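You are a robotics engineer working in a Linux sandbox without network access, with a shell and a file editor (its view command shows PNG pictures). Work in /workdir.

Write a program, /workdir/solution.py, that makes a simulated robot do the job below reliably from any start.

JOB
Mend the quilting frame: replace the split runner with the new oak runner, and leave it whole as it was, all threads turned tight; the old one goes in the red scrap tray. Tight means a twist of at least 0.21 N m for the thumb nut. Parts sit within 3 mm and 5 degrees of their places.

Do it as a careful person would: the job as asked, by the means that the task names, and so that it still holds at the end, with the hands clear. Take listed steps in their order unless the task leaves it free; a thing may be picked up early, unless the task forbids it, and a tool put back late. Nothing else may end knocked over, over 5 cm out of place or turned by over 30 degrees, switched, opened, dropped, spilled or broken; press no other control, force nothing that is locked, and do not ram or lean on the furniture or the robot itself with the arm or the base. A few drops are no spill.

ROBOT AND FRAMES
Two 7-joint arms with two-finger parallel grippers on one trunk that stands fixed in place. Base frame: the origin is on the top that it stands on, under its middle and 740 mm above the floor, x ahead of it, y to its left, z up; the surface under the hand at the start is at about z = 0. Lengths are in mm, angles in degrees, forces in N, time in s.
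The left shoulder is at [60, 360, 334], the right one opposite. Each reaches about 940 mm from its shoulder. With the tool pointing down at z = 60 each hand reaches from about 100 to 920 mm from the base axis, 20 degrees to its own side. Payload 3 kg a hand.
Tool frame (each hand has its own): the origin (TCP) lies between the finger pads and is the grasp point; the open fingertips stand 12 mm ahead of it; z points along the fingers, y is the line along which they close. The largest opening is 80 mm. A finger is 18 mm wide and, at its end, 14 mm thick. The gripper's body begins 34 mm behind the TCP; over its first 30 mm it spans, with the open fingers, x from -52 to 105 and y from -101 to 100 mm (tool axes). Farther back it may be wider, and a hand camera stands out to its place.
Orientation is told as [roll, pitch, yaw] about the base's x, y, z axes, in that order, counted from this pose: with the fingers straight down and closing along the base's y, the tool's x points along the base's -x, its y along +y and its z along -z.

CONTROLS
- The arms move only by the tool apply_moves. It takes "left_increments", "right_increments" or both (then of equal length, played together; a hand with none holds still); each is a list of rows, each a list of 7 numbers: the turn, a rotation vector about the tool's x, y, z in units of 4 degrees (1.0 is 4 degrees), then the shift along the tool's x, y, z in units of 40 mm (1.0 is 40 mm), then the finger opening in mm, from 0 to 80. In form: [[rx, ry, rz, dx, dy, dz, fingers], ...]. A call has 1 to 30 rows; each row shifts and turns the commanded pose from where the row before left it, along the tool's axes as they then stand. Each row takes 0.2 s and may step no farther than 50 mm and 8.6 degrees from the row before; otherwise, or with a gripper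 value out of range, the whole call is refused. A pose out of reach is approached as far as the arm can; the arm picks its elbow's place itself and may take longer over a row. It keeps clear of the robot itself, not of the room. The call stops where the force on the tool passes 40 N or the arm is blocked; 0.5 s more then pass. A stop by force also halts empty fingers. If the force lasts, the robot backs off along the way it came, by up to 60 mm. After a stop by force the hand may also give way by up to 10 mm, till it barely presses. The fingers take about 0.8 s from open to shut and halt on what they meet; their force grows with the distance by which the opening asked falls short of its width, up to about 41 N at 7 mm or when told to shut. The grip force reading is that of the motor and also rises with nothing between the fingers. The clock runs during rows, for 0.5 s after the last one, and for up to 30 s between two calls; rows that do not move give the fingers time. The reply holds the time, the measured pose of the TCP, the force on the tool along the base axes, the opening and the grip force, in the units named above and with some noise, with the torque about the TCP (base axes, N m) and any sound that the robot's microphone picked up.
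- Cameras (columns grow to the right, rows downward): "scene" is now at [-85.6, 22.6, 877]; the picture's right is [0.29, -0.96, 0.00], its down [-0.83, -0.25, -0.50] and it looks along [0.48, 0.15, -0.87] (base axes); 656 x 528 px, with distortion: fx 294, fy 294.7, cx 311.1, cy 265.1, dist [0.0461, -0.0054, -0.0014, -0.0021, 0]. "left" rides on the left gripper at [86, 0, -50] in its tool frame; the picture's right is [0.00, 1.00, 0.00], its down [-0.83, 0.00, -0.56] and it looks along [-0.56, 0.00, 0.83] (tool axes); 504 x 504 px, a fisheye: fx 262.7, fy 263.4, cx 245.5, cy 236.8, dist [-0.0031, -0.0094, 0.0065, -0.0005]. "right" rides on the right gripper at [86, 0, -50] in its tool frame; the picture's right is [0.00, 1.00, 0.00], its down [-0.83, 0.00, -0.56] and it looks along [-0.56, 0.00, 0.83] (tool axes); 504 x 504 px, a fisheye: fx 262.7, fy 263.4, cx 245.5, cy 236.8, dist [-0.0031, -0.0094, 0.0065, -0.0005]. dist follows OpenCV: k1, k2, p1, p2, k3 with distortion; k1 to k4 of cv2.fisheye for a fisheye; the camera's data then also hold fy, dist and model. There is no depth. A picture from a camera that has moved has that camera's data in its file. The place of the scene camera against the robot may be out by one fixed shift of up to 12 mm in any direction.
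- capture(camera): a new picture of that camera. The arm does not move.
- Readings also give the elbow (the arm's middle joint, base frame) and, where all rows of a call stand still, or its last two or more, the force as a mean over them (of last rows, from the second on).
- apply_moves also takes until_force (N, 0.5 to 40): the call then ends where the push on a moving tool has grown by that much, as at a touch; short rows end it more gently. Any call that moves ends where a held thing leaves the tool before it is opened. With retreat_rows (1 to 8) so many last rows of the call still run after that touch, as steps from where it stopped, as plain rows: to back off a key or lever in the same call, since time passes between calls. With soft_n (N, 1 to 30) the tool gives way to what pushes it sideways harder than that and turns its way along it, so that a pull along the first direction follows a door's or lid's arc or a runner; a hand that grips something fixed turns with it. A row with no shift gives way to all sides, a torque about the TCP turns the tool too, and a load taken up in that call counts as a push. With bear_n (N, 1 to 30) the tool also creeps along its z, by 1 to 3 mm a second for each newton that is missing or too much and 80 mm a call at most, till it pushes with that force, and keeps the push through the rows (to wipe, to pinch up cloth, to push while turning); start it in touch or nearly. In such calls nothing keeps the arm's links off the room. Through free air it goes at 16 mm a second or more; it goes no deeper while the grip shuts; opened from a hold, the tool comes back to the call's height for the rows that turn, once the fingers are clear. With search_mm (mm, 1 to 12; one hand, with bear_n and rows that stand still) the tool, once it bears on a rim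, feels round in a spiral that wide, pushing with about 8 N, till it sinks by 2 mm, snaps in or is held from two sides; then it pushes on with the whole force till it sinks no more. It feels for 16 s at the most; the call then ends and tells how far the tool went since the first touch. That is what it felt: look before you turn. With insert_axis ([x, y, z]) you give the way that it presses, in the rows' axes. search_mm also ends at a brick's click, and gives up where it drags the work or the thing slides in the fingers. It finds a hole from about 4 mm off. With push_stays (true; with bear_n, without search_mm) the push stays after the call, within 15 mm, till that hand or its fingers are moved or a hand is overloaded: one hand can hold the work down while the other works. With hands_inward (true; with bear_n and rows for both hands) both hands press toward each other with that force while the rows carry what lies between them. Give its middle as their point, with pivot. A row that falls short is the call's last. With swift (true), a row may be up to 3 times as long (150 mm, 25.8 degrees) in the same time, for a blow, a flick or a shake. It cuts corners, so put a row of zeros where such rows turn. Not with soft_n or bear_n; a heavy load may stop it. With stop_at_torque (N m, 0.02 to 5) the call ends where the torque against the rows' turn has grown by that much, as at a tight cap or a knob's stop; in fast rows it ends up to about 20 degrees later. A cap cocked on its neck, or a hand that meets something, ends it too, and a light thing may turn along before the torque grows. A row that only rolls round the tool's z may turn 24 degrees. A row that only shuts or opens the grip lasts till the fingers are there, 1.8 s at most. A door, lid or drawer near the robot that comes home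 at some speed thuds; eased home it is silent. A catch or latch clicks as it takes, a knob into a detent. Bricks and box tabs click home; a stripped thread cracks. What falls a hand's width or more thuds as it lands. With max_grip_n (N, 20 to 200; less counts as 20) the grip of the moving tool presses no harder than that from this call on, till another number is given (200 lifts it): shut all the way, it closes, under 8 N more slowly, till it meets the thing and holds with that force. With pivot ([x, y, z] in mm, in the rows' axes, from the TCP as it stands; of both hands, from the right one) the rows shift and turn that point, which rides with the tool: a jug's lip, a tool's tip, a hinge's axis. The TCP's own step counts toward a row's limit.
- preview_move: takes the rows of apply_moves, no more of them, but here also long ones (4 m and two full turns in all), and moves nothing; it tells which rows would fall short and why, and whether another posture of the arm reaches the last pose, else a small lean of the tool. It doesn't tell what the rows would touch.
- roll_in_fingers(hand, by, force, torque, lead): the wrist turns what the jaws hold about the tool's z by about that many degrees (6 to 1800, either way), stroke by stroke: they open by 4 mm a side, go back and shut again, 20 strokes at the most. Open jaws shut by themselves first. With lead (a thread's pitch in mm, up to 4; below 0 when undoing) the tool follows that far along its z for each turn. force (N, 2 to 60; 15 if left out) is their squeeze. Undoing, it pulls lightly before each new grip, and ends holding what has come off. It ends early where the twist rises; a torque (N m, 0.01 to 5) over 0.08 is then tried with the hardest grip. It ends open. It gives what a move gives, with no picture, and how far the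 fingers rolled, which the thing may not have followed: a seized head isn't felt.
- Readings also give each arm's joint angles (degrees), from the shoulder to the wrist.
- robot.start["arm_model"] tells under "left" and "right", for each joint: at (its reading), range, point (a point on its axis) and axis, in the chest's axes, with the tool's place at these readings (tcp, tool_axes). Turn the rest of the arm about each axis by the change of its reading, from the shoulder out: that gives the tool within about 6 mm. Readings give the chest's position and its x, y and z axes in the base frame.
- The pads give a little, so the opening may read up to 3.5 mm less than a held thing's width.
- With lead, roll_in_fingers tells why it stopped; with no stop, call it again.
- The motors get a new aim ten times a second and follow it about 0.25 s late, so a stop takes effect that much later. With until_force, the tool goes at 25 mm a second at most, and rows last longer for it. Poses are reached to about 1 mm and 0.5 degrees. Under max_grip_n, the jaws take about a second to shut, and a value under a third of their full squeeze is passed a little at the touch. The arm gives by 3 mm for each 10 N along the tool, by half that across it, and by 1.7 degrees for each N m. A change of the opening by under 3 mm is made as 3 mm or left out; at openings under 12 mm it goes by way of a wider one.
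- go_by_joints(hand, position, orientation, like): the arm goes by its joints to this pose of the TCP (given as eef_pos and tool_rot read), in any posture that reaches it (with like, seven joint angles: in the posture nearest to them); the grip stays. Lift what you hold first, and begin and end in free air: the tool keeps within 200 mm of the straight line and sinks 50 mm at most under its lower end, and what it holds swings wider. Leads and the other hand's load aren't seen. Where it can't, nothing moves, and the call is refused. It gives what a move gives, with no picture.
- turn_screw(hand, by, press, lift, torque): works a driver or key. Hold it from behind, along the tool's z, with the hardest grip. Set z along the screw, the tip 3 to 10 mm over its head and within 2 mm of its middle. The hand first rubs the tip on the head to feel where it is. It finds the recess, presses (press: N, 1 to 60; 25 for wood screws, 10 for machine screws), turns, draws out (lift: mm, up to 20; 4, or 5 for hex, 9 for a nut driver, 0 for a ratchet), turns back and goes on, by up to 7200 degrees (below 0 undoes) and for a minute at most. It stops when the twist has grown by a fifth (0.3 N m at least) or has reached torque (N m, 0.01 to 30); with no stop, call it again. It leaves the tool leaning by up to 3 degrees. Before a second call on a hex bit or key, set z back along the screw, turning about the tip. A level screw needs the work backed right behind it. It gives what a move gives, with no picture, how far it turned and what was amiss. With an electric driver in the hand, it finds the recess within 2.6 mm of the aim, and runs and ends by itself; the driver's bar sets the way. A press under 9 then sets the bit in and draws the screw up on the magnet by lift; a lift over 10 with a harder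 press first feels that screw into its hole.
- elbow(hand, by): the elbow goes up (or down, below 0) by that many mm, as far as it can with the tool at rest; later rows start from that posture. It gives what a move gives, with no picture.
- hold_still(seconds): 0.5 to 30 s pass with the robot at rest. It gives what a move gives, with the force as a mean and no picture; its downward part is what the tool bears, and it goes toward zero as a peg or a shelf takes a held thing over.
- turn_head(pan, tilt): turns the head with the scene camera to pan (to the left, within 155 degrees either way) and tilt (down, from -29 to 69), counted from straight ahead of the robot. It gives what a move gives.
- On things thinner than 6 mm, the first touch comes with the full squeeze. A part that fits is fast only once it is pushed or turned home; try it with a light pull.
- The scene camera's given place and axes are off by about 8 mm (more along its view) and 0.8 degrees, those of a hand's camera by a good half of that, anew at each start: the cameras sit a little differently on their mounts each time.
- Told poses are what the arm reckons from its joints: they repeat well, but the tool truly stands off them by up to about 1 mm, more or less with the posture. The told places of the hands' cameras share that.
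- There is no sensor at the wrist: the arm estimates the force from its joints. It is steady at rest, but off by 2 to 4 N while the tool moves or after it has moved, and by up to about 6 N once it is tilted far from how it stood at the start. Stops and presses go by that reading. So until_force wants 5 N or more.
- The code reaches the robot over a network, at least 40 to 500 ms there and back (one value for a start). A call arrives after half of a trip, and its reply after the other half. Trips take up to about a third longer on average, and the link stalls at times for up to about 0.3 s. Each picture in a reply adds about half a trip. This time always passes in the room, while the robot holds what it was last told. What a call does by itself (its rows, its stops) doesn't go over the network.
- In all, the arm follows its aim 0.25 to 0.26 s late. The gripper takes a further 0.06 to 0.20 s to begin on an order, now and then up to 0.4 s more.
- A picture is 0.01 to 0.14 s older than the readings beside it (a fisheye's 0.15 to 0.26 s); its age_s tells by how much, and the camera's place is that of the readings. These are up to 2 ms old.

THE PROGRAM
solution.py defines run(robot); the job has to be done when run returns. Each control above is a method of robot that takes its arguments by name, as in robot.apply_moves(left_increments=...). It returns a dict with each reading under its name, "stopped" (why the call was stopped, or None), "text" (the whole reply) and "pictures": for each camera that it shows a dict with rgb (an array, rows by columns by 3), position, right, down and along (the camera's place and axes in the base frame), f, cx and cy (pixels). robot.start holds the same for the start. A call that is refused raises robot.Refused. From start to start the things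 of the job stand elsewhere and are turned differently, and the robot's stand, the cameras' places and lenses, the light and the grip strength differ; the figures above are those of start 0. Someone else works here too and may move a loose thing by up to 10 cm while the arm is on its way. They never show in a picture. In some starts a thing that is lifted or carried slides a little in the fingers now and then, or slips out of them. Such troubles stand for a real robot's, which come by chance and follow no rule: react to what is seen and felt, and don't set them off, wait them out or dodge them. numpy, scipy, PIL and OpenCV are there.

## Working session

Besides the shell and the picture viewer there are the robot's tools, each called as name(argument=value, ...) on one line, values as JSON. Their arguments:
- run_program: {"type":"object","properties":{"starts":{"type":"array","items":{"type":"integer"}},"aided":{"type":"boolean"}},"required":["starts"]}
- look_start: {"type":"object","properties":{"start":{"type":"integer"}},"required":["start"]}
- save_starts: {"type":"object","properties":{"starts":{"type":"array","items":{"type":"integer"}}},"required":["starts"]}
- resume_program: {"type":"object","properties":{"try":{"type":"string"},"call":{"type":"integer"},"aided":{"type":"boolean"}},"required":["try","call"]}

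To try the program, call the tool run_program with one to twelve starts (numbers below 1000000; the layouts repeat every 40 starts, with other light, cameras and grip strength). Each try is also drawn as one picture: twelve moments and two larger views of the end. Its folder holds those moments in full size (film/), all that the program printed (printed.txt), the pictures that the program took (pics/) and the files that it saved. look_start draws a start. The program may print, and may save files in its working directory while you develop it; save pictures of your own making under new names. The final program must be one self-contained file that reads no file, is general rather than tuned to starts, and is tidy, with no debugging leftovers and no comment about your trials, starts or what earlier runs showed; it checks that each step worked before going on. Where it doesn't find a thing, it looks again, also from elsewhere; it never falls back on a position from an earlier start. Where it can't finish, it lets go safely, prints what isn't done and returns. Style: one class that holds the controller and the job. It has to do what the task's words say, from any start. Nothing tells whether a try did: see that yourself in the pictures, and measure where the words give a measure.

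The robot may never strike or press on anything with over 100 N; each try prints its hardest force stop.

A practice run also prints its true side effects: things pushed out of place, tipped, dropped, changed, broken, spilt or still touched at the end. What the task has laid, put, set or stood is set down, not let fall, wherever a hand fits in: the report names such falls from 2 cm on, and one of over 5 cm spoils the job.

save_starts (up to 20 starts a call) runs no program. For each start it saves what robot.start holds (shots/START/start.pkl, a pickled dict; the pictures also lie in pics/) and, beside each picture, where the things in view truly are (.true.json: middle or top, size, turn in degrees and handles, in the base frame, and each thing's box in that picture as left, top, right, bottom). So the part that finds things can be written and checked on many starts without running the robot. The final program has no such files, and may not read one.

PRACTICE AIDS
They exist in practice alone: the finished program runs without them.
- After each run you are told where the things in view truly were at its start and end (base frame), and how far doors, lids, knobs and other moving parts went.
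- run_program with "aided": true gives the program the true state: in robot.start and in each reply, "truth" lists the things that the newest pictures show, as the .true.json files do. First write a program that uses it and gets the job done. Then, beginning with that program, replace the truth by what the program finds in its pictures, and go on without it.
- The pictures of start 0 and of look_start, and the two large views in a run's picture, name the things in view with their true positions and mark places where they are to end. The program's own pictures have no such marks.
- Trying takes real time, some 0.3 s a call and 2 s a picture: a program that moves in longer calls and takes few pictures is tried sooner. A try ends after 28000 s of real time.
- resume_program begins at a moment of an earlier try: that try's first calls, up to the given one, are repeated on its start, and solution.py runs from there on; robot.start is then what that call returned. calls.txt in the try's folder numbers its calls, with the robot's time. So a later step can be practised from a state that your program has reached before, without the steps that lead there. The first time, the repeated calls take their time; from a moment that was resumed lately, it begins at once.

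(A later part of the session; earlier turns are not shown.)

View /workdir/dev/0_plan.png

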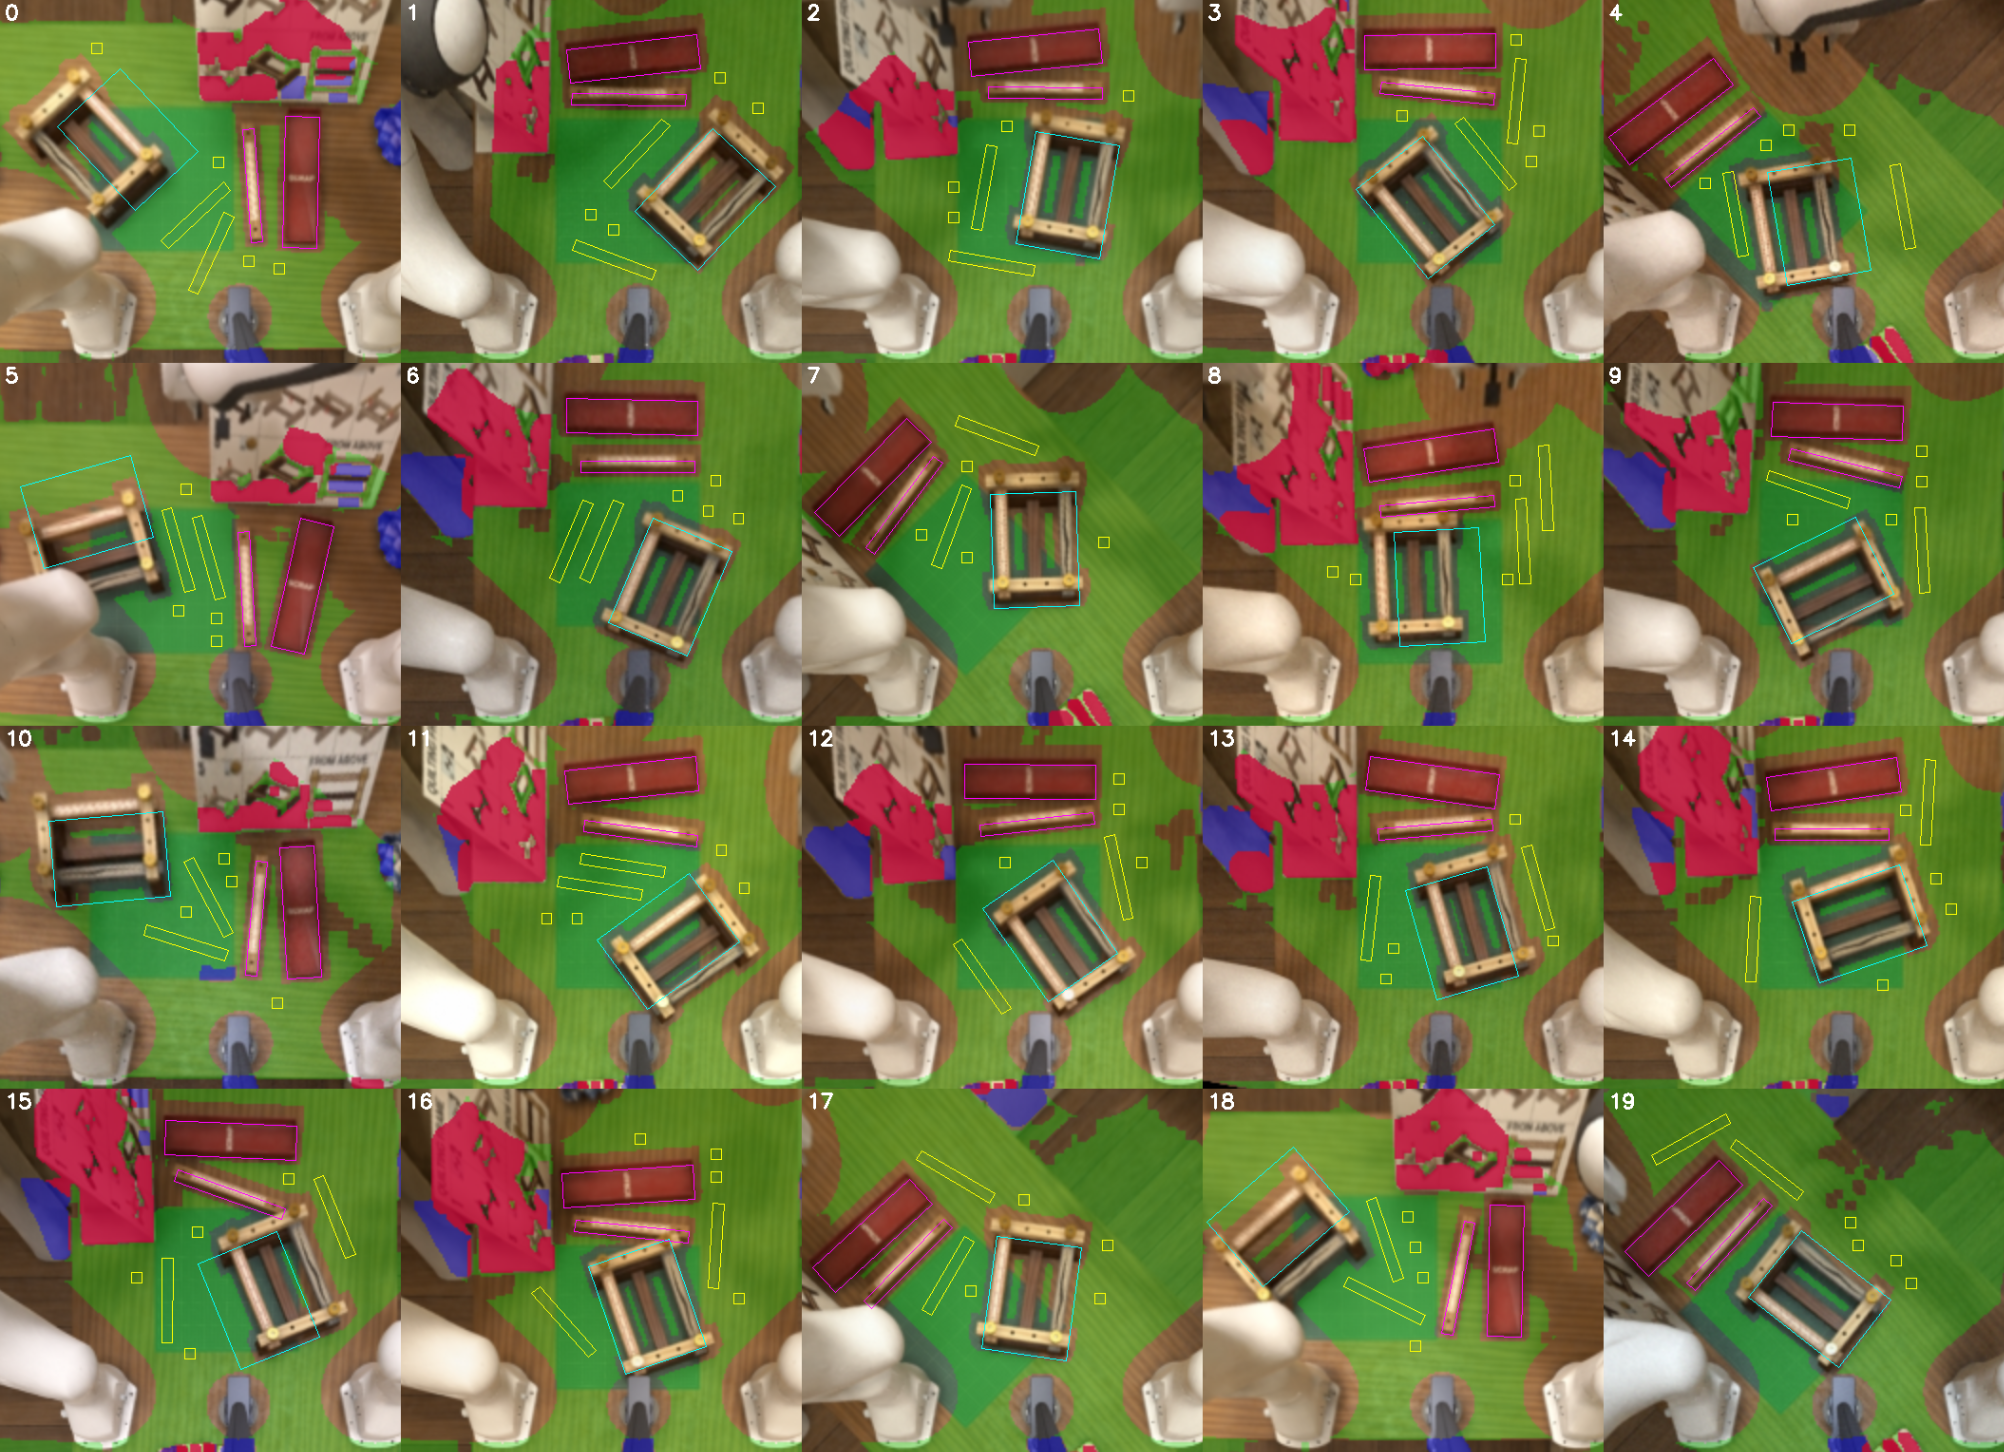

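View /workdir/dev/20_plan.png

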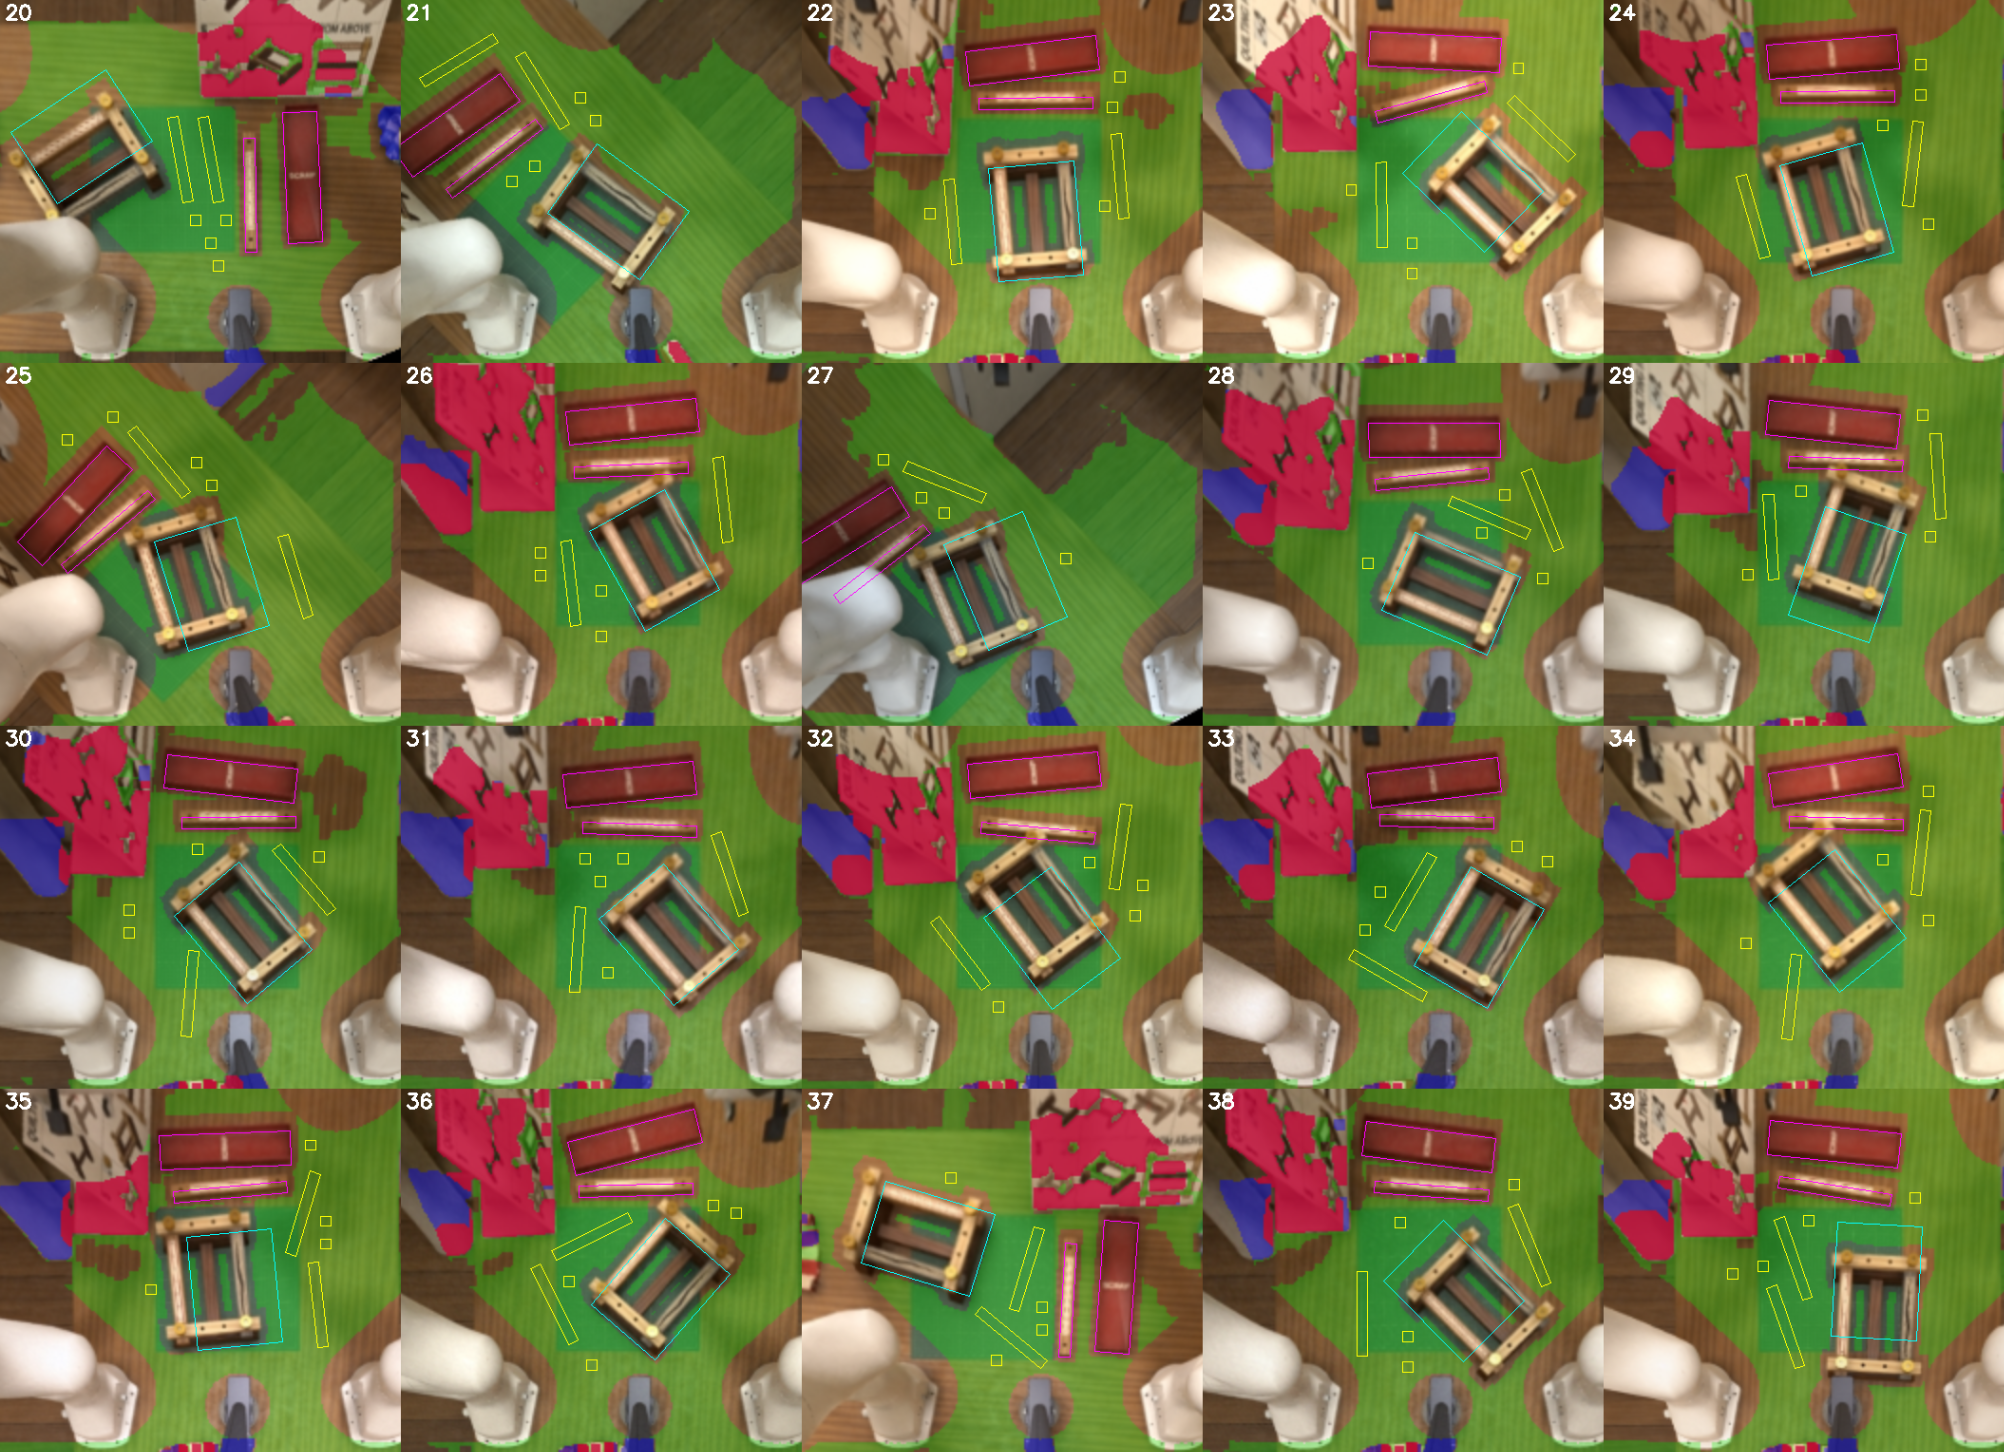

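run_program(starts=[66,67,68,69,70,71,72,73,74,75,76,77])

```text
start 66: the program ran to its end; ended at 1274 s after 742 calls; force stops 0; side effects: none; picture: runs/012_start66/film.png
truly, at the start (base frame, mm): frame stand middle [335.0, -38.0, 48.0], turned 29.0 degrees; oak runner middle [297.0, 31.0, 59.0], turned 29.0 degrees; oak runner middle [573.0, 23.0, 9.0], turned 93.0 degrees; frame stretcher middle [225.0, -98.0, 75.0], turned 119.0 degrees; frame stretcher middle [445.0, 22.0, 75.0], turned 119.0 degrees; thumb nut middle [263.0, -166.0, 90.0], turned 29.0 degrees; thumb nut middle [188.0, -30.0, 90.0], turned 29.0 degrees; thumb nut middle [482.0, -46.0, 90.0], turned 29.0 degrees; thumb nut middle [407.0, 91.0, 90.0], turned 29.0 degrees; split runner middle [373.0, -106.0, 59.0], turned 29.0 degrees; scrap tray top [699.0, 19.0, 4.0], turned 6.0 degrees; quilting frame leaflet middle [675.0, 319.0, 133.0], turned 0.0 degrees; red scrap tray middle [699.0, 19.0, 11.0], turned 6.0 degrees
truly, at the end (base frame, mm): frame stand middle [336.0, -39.0, 48.0], turned 29.0 degrees; oak runner middle [299.0, 29.0, 59.0], turned 29.0 degrees; oak runner middle [374.0, -107.0, 59.0], turned 29.0 degrees; frame stretcher middle [227.0, -99.0, 75.0], turned 119.0 degrees; frame stretcher middle [446.0, 21.0, 75.0], turned 119.0 degrees; thumb nut middle [264.0, -167.0, 90.0], turned 28.0 degrees; thumb nut middle [189.0, -31.0, 90.0], turned 32.0 degrees; thumb nut middle [483.0, -47.0, 90.0], turned -155.0 degrees; thumb nut middle [408.0, 90.0, 90.0], turned 114.0 degrees; split runner middle [696.0, 22.0, 13.0], turned 96.0 degrees; scrap tray top [699.0, 19.0, 4.0], turned 6.0 degrees
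Setback: thumb nut 1 slipped out of the fingers.
thumb nut 1 holds 0.30 N m
thumb nut 2 holds 0.40 N m
thumb nut 3 holds 0.32 N m
thumb nut 4 holds 0.31 N m
The frame is mended.

start 67: the program ran to its end; ended at 442 s after 250 calls; force stops 0; side effects: frame nut is still touched; picture: runs/012_start67/film.png
truly, at the start (base frame, mm): frame stand middle [218.0, 165.0, 48.0], turned 23.0 degrees; oak runner middle [188.0, 237.0, 59.0], turned 23.0 degrees; oak runner middle [325.0, 419.0, 9.0], turned 128.0 degrees; frame stretcher middle [103.0, 117.0, 75.0], turned 113.0 degrees; frame stretcher middle [333.0, 214.0, 75.0], turned 113.0 degrees; thumb nut middle [133.0, 45.0, 90.0], turned 23.0 degrees; thumb nut middle [72.0, 189.0, 90.0], turned 23.0 degrees; thumb nut middle [363.0, 142.0, 90.0], turned 23.0 degrees; thumb nut middle [303.0, 286.0, 90.0], turned 23.0 degrees; split runner middle [248.0, 94.0, 59.0], turned 23.0 degrees; scrap tray top [408.0, 522.0, 4.0], turned 32.0 degrees; red scrap tray middle [408.0, 522.0, 11.0], turned 32.0 degrees; quilting frame leaflet middle [156.0, 699.0, 133.0], turned 45.0 degrees; blue doll quilt middle [523.0, 803.0, 22.0], its own corners [[585.0, 739.0, 3.0], [457.0, 778.0, 3.0], [452.0, 900.0, 9.0], [519.0, 790.0, 72.0]], 27% lying open
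truly, at the end (base frame, mm): frame stand middle [278.0, 95.0, 48.0], turned 23.0 degrees; oak runner middle [248.0, 167.0, 59.0], turned 23.0 degrees; oak runner middle [325.0, 419.0, 9.0], turned 128.0 degrees; frame stretcher middle [163.0, 46.0, 75.0], turned 113.0 degrees; frame stretcher middle [393.0, 143.0, 75.0], turned 113.0 degrees; thumb nut middle [193.0, -26.0, 90.0], turned 23.0 degrees; thumb nut middle [132.0, 118.0, 90.0], turned 23.0 degrees; thumb nut middle [379.0, 446.0, 552.0], turned 148.0 degrees; thumb nut middle [497.0, 313.0, 8.0], turned -155.0 degrees; split runner middle [308.0, 23.0, 59.0], turned 23.0 degrees; scrap tray top [408.0, 522.0, 4.0], turned 32.0 degrees
Setback: thumb nut 1 slipped out of the fingers.
Setback: thumb nut 1 slipped out of the fingers.
Setback: the left arm found no way.
Setback: the left arm found no way.
Not done: take thumb nut 2 off; take thumb nut 3 off; take thumb nut 4 off; take stretcher 1 off; take stretcher 2 off; put the split runner in the scrap tray; put new runner on; put stretcher 1 on; p

start 68: the program ran to its end; ended at 1396 s after 723 calls; force stops 0; side effects: none; picture: runs/012_start68/film.png
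truly, at the start (base frame, mm): frame stand middle [248.0, -24.0, 48.0], turned 67.0 degrees; oak runner middle [176.0, 7.0, 59.0], turned 67.0 degrees; oak runner middle [550.0, 26.0, 9.0], turned 95.0 degrees; frame stretcher middle [199.0, -139.0, 75.0], turned 157.0 degrees; frame stretcher middle [297.0, 91.0, 75.0], turned 157.0 degrees; thumb nut middle [270.0, -169.0, 90.0], turned 67.0 degrees; thumb nut middle [127.0, -108.0, 90.0], turned 67.0 degrees; thumb nut middle [369.0, 60.0, 90.0], turned 67.0 degrees; thumb nut middle [225.0, 122.0, 90.0], turned 67.0 degrees; split runner middle [319.0, -55.0, 59.0], turned 67.0 degrees; scrap tray top [650.0, 20.0, 4.0], turned 0.0 degrees; quilting frame leaflet middle [629.0, 324.0, 133.0], turned -5.0 degrees; red scrap tray middle [650.0, 20.0, 11.0], turned 0.0 degrees
truly, at the end (base frame, mm): frame stand middle [247.0, -25.0, 48.0], turned 66.0 degrees; oak runner middle [176.0, 6.0, 59.0], turned 66.0 degrees; oak runner middle [318.0, -57.0, 59.0], turned 66.0 degrees; frame stretcher middle [197.0, -140.0, 75.0], turned 156.0 degrees; frame stretcher middle [297.0, 89.0, 75.0], turned 156.0 degrees; thumb nut middle [268.0, -171.0, 90.0], turned 16.0 degrees; thumb nut middle [125.0, -108.0, 90.0], turned 42.0 degrees; thumb nut middle [369.0, 58.0, 90.0], turned -65.0 degrees; thumb nut middle [226.0, 120.0, 90.0], turned 48.0 degrees; split runner middle [646.0, 17.0, 13.0], turned 90.0 degrees; scrap tray top [650.0, 20.0, 4.0], turned 0.0 degrees
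thumb nut 1 holds 0.29 N m
thumb nut 2 holds 0.29 N m
thumb nut 3 holds 0.31 N m
thumb nut 4 holds 0.38 N m
The frame is mended.

start 69: the program ran to its end; ended at 1596 s after 831 calls; force stops 0; side effects: none; picture: runs/012_start69/film.png
truly, at the start (base frame, mm): frame stand middle [354.0, -30.0, 48.0], turned -19.0 degrees; oak runner middle [379.0, 44.0, 59.0], turned -19.0 degrees; oak runner middle [588.0, -7.0, 9.0], turned 88.0 degrees; frame stretcher middle [236.0, 10.0, 75.0], turned 71.0 degrees; frame stretcher middle [473.0, -70.0, 75.0], turned 71.0 degrees; thumb nut middle [211.0, -64.0, 90.0], turned -19.0 degrees; thumb nut middle [261.0, 84.0, 90.0], turned -19.0 degrees; thumb nut middle [448.0, -144.0, 90.0], turned -19.0 degrees; thumb nut middle [498.0, 4.0, 90.0], turned -19.0 degrees; split runner middle [329.0, -104.0, 59.0], turned -19.0 degrees; scrap tray top [688.0, 28.0, 4.0], turned -5.0 degrees; quilting frame leaflet middle [662.0, 340.0, 133.0], turned 1.0 degrees; red scrap tray middle [688.0, 28.0, 11.0], turned -5.0 degrees
truly, at the end (base frame, mm): frame stand middle [355.0, -28.0, 48.0], turned -20.0 degrees; oak runner middle [381.0, 45.0, 59.0], turned -20.0 degrees; oak runner middle [329.0, -101.0, 59.0], turned -20.0 degrees; frame stretcher middle [237.0, 13.0, 75.0], turned 70.0 degrees; frame stretcher middle [473.0, -70.0, 75.0], turned 70.0 degrees; thumb nut middle [211.0, -59.0, 90.0], turned 47.0 degrees; thumb nut middle [263.0, 88.0, 90.0], turned 35.0 degrees; thumb nut middle [446.0, -143.0, 90.0], turned -112.0 degrees; thumb nut middle [499.0, 3.0, 90.0], turned -89.0 degrees; split runner middle [687.0, 31.0, 13.0], turned 84.0 degrees; scrap tray top [688.0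, 28.0, 4.0], turned -5.0 degrees
Setback: thumb nut 4 slipped out of the fingers.
Setback: new runner did not go onto the studs.
thumb nut 1 holds 0.31 N m
thumb nut 2 holds 0.28 N m
thumb nut 3 holds 0.37 N m
thumb nut 4 holds 0.29 N m
The frame is mended.

start 70: the program ran to its end; ended at 1274 s after 762 calls; force stops 0; side effects: none; picture: runs/012_start70/film.png
truly, at the start (base frame, mm): frame stand middle [310.0, -10.0, 48.0], turned 40.0 degrees; oak runner middle [260.0, 50.0, 59.0], turned 40.0 degrees; oak runner middle [600.0, 1.0, 9.0], turned 90.0 degrees; frame stretcher middle [214.0, -90.0, 75.0], turned 130.0 degrees; frame stretcher middle [406.0, 71.0, 75.0], turned 130.0 degrees; thumb nut middle [264.0, -150.0, 90.0], turned 40.0 degrees; thumb nut middle [164.0, -30.0, 90.0], turned 40.0 degrees; thumb nut middle [456.0, 11.0, 90.0], turned 40.0 degrees; thumb nut middle [356.0, 130.0, 90.0], turned 40.0 degrees; split runner middle [360.0, -69.0, 59.0], turned 40.0 degrees; scrap tray top [713.0, 22.0, 4.0], turned -6.0 degrees; quilting frame leaflet middle [668.0, 328.0, 133.0], turned -4.0 degrees; red scrap tray middle [713.0, 22.0, 11.0], turned -6.0 degrees
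truly, at the end (base frame, mm): frame stand middle [311.0, -10.0, 48.0], turned 39.0 degrees; oak runner middle [262.0, 50.0, 59.0], turned 39.0 degrees; oak runner middle [361.0, -71.0, 59.0], turned 39.0 degrees; frame stretcher middle [215.0, -89.0, 75.0], turned 129.0 degrees; frame stretcher middle [408.0, 70.0, 75.0], turned 129.0 degrees; thumb nut middle [264.0, -150.0, 90.0], turned -37.0 degrees; thumb nut middle [165.0, -29.0, 90.0], turned 18.0 degrees; thumb nut middle [457.0, 9.0, 90.0], turned 5.0 degrees; thumb nut middle [358.0, 129.0, 90.0], turned 5.0 degrees; split runner middle [711.0, 26.0, 13.0], turned -97.0 degrees; scrap tray top [713.0, 22.0, 4.0], turned -6.0 degrees
Setback: thumb nut 1 did not go onto the studs.
thumb nut 1 holds 0.34 N m
thumb nut 2 holds 0.32 N m
thumb nut 3 holds 0.29 N m
thumb nut 4 holds 0.29 N m
The frame is mended.

start 71: the program ran to its end; ended at 1410 s after 729 calls; force stops 0; side effects: none; picture: runs/012_start71/film.png
truly, at the start (base frame, mm): frame stand middle [283.0, -95.0, 48.0], turned 41.0 degrees; oak runner middle [232.0, -37.0, 59.0], turned 41.0 degrees; oak runner middle [580.0, 2.0, 9.0], turned 88.0 degrees; frame stretcher middle [189.0, -178.0, 75.0], turned 131.0 degrees; frame stretcher middle [377.0, -13.0, 75.0], turned 131.0 degrees; thumb nut middle [241.0, -236.0, 90.0], turned 41.0 degrees; thumb nut middle [138.0, -119.0, 90.0], turned 41.0 degrees; thumb nut middle [429.0, -72.0, 90.0], turned 41.0 degrees; thumb nut middle [326.0, 46.0, 90.0], turned 41.0 degrees; split runner middle [335.0, -154.0, 59.0], turned 41.0 degrees; scrap tray top [697.0, 28.0, 4.0], turned 6.0 degrees; quilting frame leaflet middle [688.0, 338.0, 133.0], turned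 1.0 degrees; red scrap tray middle [697.0, 28.0, 11.0], turned 6.0 degrees; blue doll quilt middle [988.0, 148.0, 22.0], its own corners [[986.0, 60.0, 3.0], [923.0, 177.0, 3.0], [1006.0, 267.0, 9.0], [975.0, 142.0, 72.0]], 27% lying open
truly, at the end (base frame, mm): frame stand middle [280.0, -94.0, 48.0], turned 40.0 degrees; oak runner middle [229.0, -35.0, 59.0], turned 40.0 degrees; oak runner middle [330.0, -153.0, 59.0], turned 40.0 degrees; frame stretcher middle [185.0, -176.0, 75.0], turned 130.0 degrees; frame stretcher middle [375.0, -14.0, 75.0], turned 131.0 degrees; thumb nut middle [235.0, -235.0, 90.0], turned 4.0 degrees; thumb nut middle [134.0, -116.0, 90.0], turned 104.0 degrees; thumb nut middle [426.0, -73.0, 90.0], turned 34.0 degrees; thumb nut middle [324.0, 46.0, 90.0], turned 21.0 degrees; split runner middle [694.0, 25.0, 13.0], turned -84.0 degrees; scrap tray top [697.0, 28.0, 4.0], turned 6.0 degrees
thumb nut 1 holds 0.39 N m
thumb nut 2 holds 0.30 N m
thumb nut 3 holds 0.47 N m
thumb nut 4 holds 0.41 N m
The frame is mended.

start 72: the program ran to its end; ended at 1115 s after 590 calls; force stops 0; side effects: runner new is still touched; picture: runs/012_start72/film.png
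truly, at the start (base frame, mm): frame stand middle [344.0, 8.0, 48.0], turned 37.0 degrees; oak runner middle [297.0, 71.0, 59.0], turned 37.0 degrees; oak runner middle [572.0, 8.0, 9.0], turned 84.0 degrees; frame stretcher middle [244.0, -67.0, 75.0], turned 127.0 degrees; frame stretcher middle [443.0, 83.0, 75.0], turned 127.0 degrees; thumb nut middle [291.0, -129.0, 90.0], turned 37.0 degrees; thumb nut middle [197.0, -5.0, 90.0], turned 37.0 degrees; thumb nut middle [490.0, 21.0, 90.0], turned 37.0 degrees; thumb nut middle [396.0, 146.0, 90.0], turned 37.0 degrees; split runner middle [390.0, -54.0, 59.0], turned 37.0 degrees; scrap tray top [721.0, 17.0, 4.0], turned 5.0 degrees; quilting frame leaflet middle [648.0, 326.0, 133.0], turned 4.0 degrees; red scrap tray middle [721.0, 17.0, 11.0], turned 5.0 degrees
truly, at the end (base frame, mm): frame stand middle [428.0, -276.0, 56.0], turned -9.0 degrees; oak runner middle [441.0, -199.0, 67.0], turned -8.0 degrees; oak runner middle [375.0, -444.0, 549.0], turned -15.0 degrees; frame stretcher middle [360.0, -270.0, 7.0], turned 172.0 degrees; frame stretcher middle [282.0, 250.0, 7.0], turned -166.0 degrees; thumb nut middle [641.0, -131.0, 8.0], turned -144.0 degrees; thumb nut middle [760.0, -211.0, 8.0], turned 137.0 degrees; thumb nut middle [680.0, -209.0, 8.0], turned 164.0 degrees; thumb nut middle [141.0, 131.0, 8.0], turned -159.0 degrees; split runner middle [719.0, 21.0, 13.0], turned -84.0 degrees; scrap tray top [721.0, 17.0, 4.0], turned 5.0 degrees
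Setback: there was no bare ground under stretcher 2.
Setback: new runner did not go onto the studs.
Setback: new runner did not go onto the studs.
Setback: the place for new runner was not found.
Setback: the place for new runner was not found.
Setback: there was no bare ground under new runner.
Setback: there was no bare ground under new runner.
Not done: put new runner on; put stretcher 1 on; put stretcher 2 on; put thumb nut 1 on; tighten thumb nut 1; put thumb nut 2 on; tighten thumb nut 2; put thumb nut 3 on; tighten thumb nut 3; put thum

start 73: the program ran to its end; ended at 1307 s after 720 calls; force stops 0; side effects: none; picture: runs/012_start73/film.png
truly, at the start (base frame, mm): frame stand middle [298.0, -98.0, 48.0], turned -30.0 degrees; oak runner middle [337.0, -30.0, 59.0], turned -30.0 degrees; oak runner middle [604.0, 13.0, 9.0], turned 88.0 degrees; frame stretcher middle [189.0, -35.0, 75.0], turned 60.0 degrees; frame stretcher middle [406.0, -160.0, 75.0], turned 60.0 degrees; thumb nut middle [150.0, -103.0, 90.0], turned -30.0 degrees; thumb nut middle [228.0, 33.0, 90.0], turned -30.0 degrees; thumb nut middle [367.0, -228.0, 90.0], turned -30.0 degrees; thumb nut middle [445.0, -93.0, 90.0], turned -30.0 degrees; split runner middle [259.0, -165.0, 59.0], turned -30.0 degrees; scrap tray top [704.0, 20.0, 4.0], turned 7.0 degrees; quilting frame leaflet middle [673.0, 331.0, 133.0], turned 2.0 degrees; red scrap tray middle [704.0, 20.0, 11.0], turned 7.0 degrees; blue doll quilt middle [988.0, 148.0, 22.0], its own corners [[986.0, 60.0, 3.0], [923.0, 177.0, 3.0], [1006.0, 267.0, 9.0], [975.0, 142.0, 72.0]], 27% lying open
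truly, at the end (base frame, mm): frame stand middle [299.0, -99.0, 48.0], turned -30.0 degrees; oak runner middle [339.0, -32.0, 59.0], turned -30.0 degrees; oak runner middle [260.0, -167.0, 59.0], turned -30.0 degrees; frame stretcher middle [192.0, -37.0, 75.0], turned 60.0 degrees; frame stretcher middle [408.0, -163.0, 75.0], turned 60.0 degrees; thumb nut middle [152.0, -104.0, 90.0], turned -34.0 degrees; thumb nut middle [231.0, 31.0, 90.0], turned -127.0 degrees; thumb nut middle [368.0, -230.0, 90.0], turned 105.0 degrees; thumb nut middle [447.0, -95.0, 90.0], turned -36.0 degrees; split runner middle [702.0, 18.0, 13.0], turned -83.0 degrees; scrap tray top [704.0, 20.0, 4.0], turned 7.0 degrees
Setback: new runner did not go onto the studs.
thumb nut 1 holds 0.34 N m
thumb nut 2 holds 0.37 N m
thumb nut 3 holds 0.36 N m
thumb nut 4 holds 0.34 N m
The frame is mended.

start 74: the program ran to its end; ended at 1459 s after 812 calls; force stops 3, the hardest at 58 N; side effects: none; picture: runs/012_start74/film.png
truly, at the start (base frame, mm): frame stand middle [365.0, 34.0, 48.0], turned 39.0 degrees; oak runner middle [316.0, 95.0, 59.0], turned 39.0 degrees; oak runner middle [597.0, -10.0, 9.0], turned 88.0 degrees; frame stretcher middle [267.0, -44.0, 75.0], turned 129.0 degrees; frame stretcher middle [462.0, 112.0, 75.0], turned 129.0 degrees; thumb nut middle [315.0, -105.0, 90.0], turned 39.0 degrees; thumb nut middle [218.0, 17.0, 90.0], turned 39.0 degrees; thumb nut middle [511.0, 51.0, 90.0], turned 39.0 degrees; thumb nut middle [414.0, 173.0, 90.0], turned 39.0 degrees; split runner middle [413.0, -27.0, 59.0], turned 39.0 degrees; scrap tray top [709.0, 17.0, 4.0], turned 8.0 degrees; quilting frame leaflet middle [667.0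, 326.0, 133.0], turned 0.0 degrees; red scrap tray middle [709.0, 17.0, 11.0], turned 8.0 degrees
truly, at the end (base frame, mm): frame stand middle [363.0, 33.0, 48.0], turned 38.0 degrees; oak runner middle [316.0, 95.0, 59.0], turned 38.0 degrees; oak runner middle [411.0, -28.0, 59.0], turned 38.0 degrees; frame stretcher middle [265.0, -44.0, 75.0], turned 128.0 degrees; frame stretcher middle [462.0, 110.0, 75.0], turned 128.0 degrees; thumb nut middle [313.0, -105.0, 90.0], turned 69.0 degrees; thumb nut middle [217.0, 18.0, 90.0], turned 35.0 degrees; thumb nut middle [510.0, 49.0, 90.0], turned 34.0 degrees; thumb nut middle [414.0, 172.0, 90.0], turned 74.0 degrees; split runner middle [706.0, 19.0, 13.0], turned -82.0 degrees; scrap tray top [709.0, 17.0, 4.0], turned 8.0 degrees
thumb nut 1 holds 0.34 N m
thumb nut 2 holds 0.31 N m
thumb nut 3 holds 0.33 N m
Setback: thumb nut 4 slipped out of the fingers.
Setback: the left arm found no way.
thumb nut 4 holds 0.34 N m
The frame is mended.

start 75: the program ran to its end; ended at 1433 s after 841 calls; force stops 0; side effects: none; picture: runs/012_start75/film.png
truly, at the start (base frame, mm): frame stand middle [320.0, 73.0, 48.0], turned 6.0 degrees; oak runner middle [312.0, 150.0, 59.0], turned 6.0 degrees; oak runner middle [583.0, 24.0, 9.0], turned 95.0 degrees; frame stretcher middle [195.0, 60.0, 75.0], turned 96.0 degrees; frame stretcher middle [444.0, 85.0, 75.0], turned 96.0 degrees; thumb nut middle [203.0, -17.0, 90.0], turned 6.0 degrees; thumb nut middle [188.0, 138.0, 90.0], turned 6.0 degrees; thumb nut middle [452.0, 7.0, 90.0], turned 6.0 degrees; thumb nut middle [436.0, 163.0, 90.0], turned 6.0 degrees; split runner middle [328.0, -5.0, 59.0], turned 6.0 degrees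; scrap tray top [689.0, 36.0, 4.0], turned 2.0 degrees; quilting frame leaflet middle [681.0, 330.0, 133.0], turned -2.0 degrees; red scrap tray middle [689.0, 36.0, 11.0], turned 2.0 degrees
truly, at the end (base frame, mm): frame stand middle [315.0, 67.0, 48.0], turned 5.0 degrees; oak runner middle [308.0, 144.0, 59.0], turned 5.0 degrees; oak runner middle [321.0, -11.0, 59.0], turned -175.0 degrees; frame stretcher middle [189.0, 56.0, 75.0], turned 95.0 degrees; frame stretcher middle [439.0, 77.0, 75.0], turned 95.0 degrees; thumb nut middle [196.0, -22.0, 90.0], turned 33.0 degrees; thumb nut middle [183.0, 134.0, 90.0], turned 119.0 degrees; thumb nut middle [446.0, -1.0, 90.0], turned 180.0 degrees; thumb nut middle [433.0, 155.0, 90.0], turned 66.0 degrees; split runner middle [685.0, 39.0, 13.0], turned 92.0 degrees; scrap tray top [689.0, 36.0, 4.0], turned 2.0 degrees
thumb nut 1 holds 0.32 N m
thumb nut 2 holds 0.29 N m
Setback: thumb nut 3 slipped out of the fingers.
thumb nut 3 holds 0.34 N m
Setback: thumb nut 4 did not go onto the studs.
thumb nut 4 holds 0.35 N m
The frame is mended.

start 76: the program ran to its end; ended at 1164 s after 703 calls; force stops 0; side effects: none; picture: runs/012_start76/film.png
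truly, at the start (base frame, mm): frame stand middle [327.0, -53.0, 48.0], turned -41.0 degrees; oak runner middle [378.0, 6.0, 59.0], turned -41.0 degrees; oak runner middle [586.0, 13.0, 9.0], turned 91.0 degrees; frame stretcher middle [232.0, 29.0, 75.0], turned 49.0 degrees; frame stretcher middle [421.0, -135.0, 75.0], turned 49.0 degrees; thumb nut middle [181.0, -30.0, 90.0], turned -41.0 degrees; thumb nut middle [283.0, 88.0, 90.0], turned -41.0 degrees; thumb nut middle [370.0, -194.0, 90.0], turned -41.0 degrees; thumb nut middle [472.0, -76.0, 90.0], turned -41.0 degrees; split runner middle [276.0, -112.0, 59.0], turned -41.0 degrees; scrap tray top [710.0, 15.0, 4.0], turned 15.0 degrees; quilting frame leaflet middle [673.0, 325.0, 133.0], turned 2.0 degrees; red scrap tray middle [710.0, 15.0, 11.0], turned 15.0 degrees
truly, at the end (base frame, mm): frame stand middle [327.0, -52.0, 48.0], turned -42.0 degrees; oak runner middle [378.0, 6.0, 59.0], turned -42.0 degrees; oak runner middle [275.0, -110.0, 59.0], turned 138.0 degrees; frame stretcher middle [233.0, 30.0, 75.0], turned 48.0 degrees; frame stretcher middle [420.0, -135.0, 75.0], turned 49.0 degrees; thumb nut middle [181.0, -27.0, 90.0], turned -43.0 degrees; thumb nut middle [285.0, 89.0, 90.0], turned -144.0 degrees; thumb nut middle [368.0, -193.0, 90.0], turned 82.0 degrees; thumb nut middle [472.0, -76.0, 90.0], turned 45.0 degrees; split runner middle [706.0, 17.0, 13.0], turned 105.0 degrees; scrap tray top [710.0, 15.0, 4.0], turned 15.0 degrees
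thumb nut 1 holds 0.31 N m
thumb nut 2 holds 0.47 N m
thumb nut 3 holds 0.43 N m
thumb nut 4 holds 0.28 N m
The frame is mended.

start 77: the program ran to its end; ended at 1566 s after 781 calls; force stops 0; side effects: none; picture: runs/012_start77/film.png
truly, at the start (base frame, mm): frame stand middle [431.0, 307.0, 48.0], turned -107.0 degrees; oak runner middle [505.0, 285.0, 59.0], turned -107.0 degrees; oak runner middle [300.0, -71.0, 9.0], turned -3.0 degrees; frame stretcher middle [466.0, 427.0, 75.0], turned -17.0 degrees; frame stretcher middle [395.0, 187.0, 75.0], turned -17.0 degrees; thumb nut middle [392.0, 449.0, 90.0], turned -107.0 degrees; thumb nut middle [541.0, 405.0, 90.0], turned -107.0 degrees; thumb nut middle [320.0, 210.0, 90.0], turned -107.0 degrees; thumb nut middle [470.0, 165.0, 90.0], turned -107.0 degrees; split runner middle [356.0, 329.0, 59.0], turned -107.0 degrees; scrap tray top [334.0, -199.0, 4.0], turned -93.0 degrees; quilting frame leaflet middle [635.0, -186.0, 133.0], turned -88.0 degrees; red doll quilt middle [424.0, 674.0, 19.0], its own corners [[418.0, 668.0, 3.0], [504.0, 729.0, 14.0], [472.0, 591.0, 30.0], [344.0, 586.0, 3.0]], 34% lying open
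truly, at the end (base frame, mm): frame stand middle [432.0, 305.0, 48.0], turned -107.0 degrees; oak runner middle [507.0, 282.0, 59.0], turned -107.0 degrees; oak runner middle [358.0, 328.0, 59.0], turned 73.0 degrees; frame stretcher middle [469.0, 425.0, 75.0], turned -17.0 degrees; frame stretcher middle [397.0, 186.0, 75.0], turned -17.0 degrees; thumb nut middle [394.0, 447.0, 90.0], turned 79.0 degrees; thumb nut middle [543.0, 402.0, 90.0], turned 95.0 degrees; thumb nut middle [321.0, 208.0, 90.0], turned 159.0 degrees; thumb nut middle [470.0, 163.0, 90.0], turned 19.0 degrees; split runner middle [332.0, -195.0, 13.0], turned 177.0 degrees; scrap tray top [334.0, -199.0, 4.0], turned -93.0 degrees
Setback: stretcher 1 did not go onto the studs.
thumb nut 1 holds 0.30 N m
thumb nut 2 holds 0.32 N m
thumb nut 3 holds 0.40 N m
thumb nut 4 holds 0.39 N m
The frame is mended.
```

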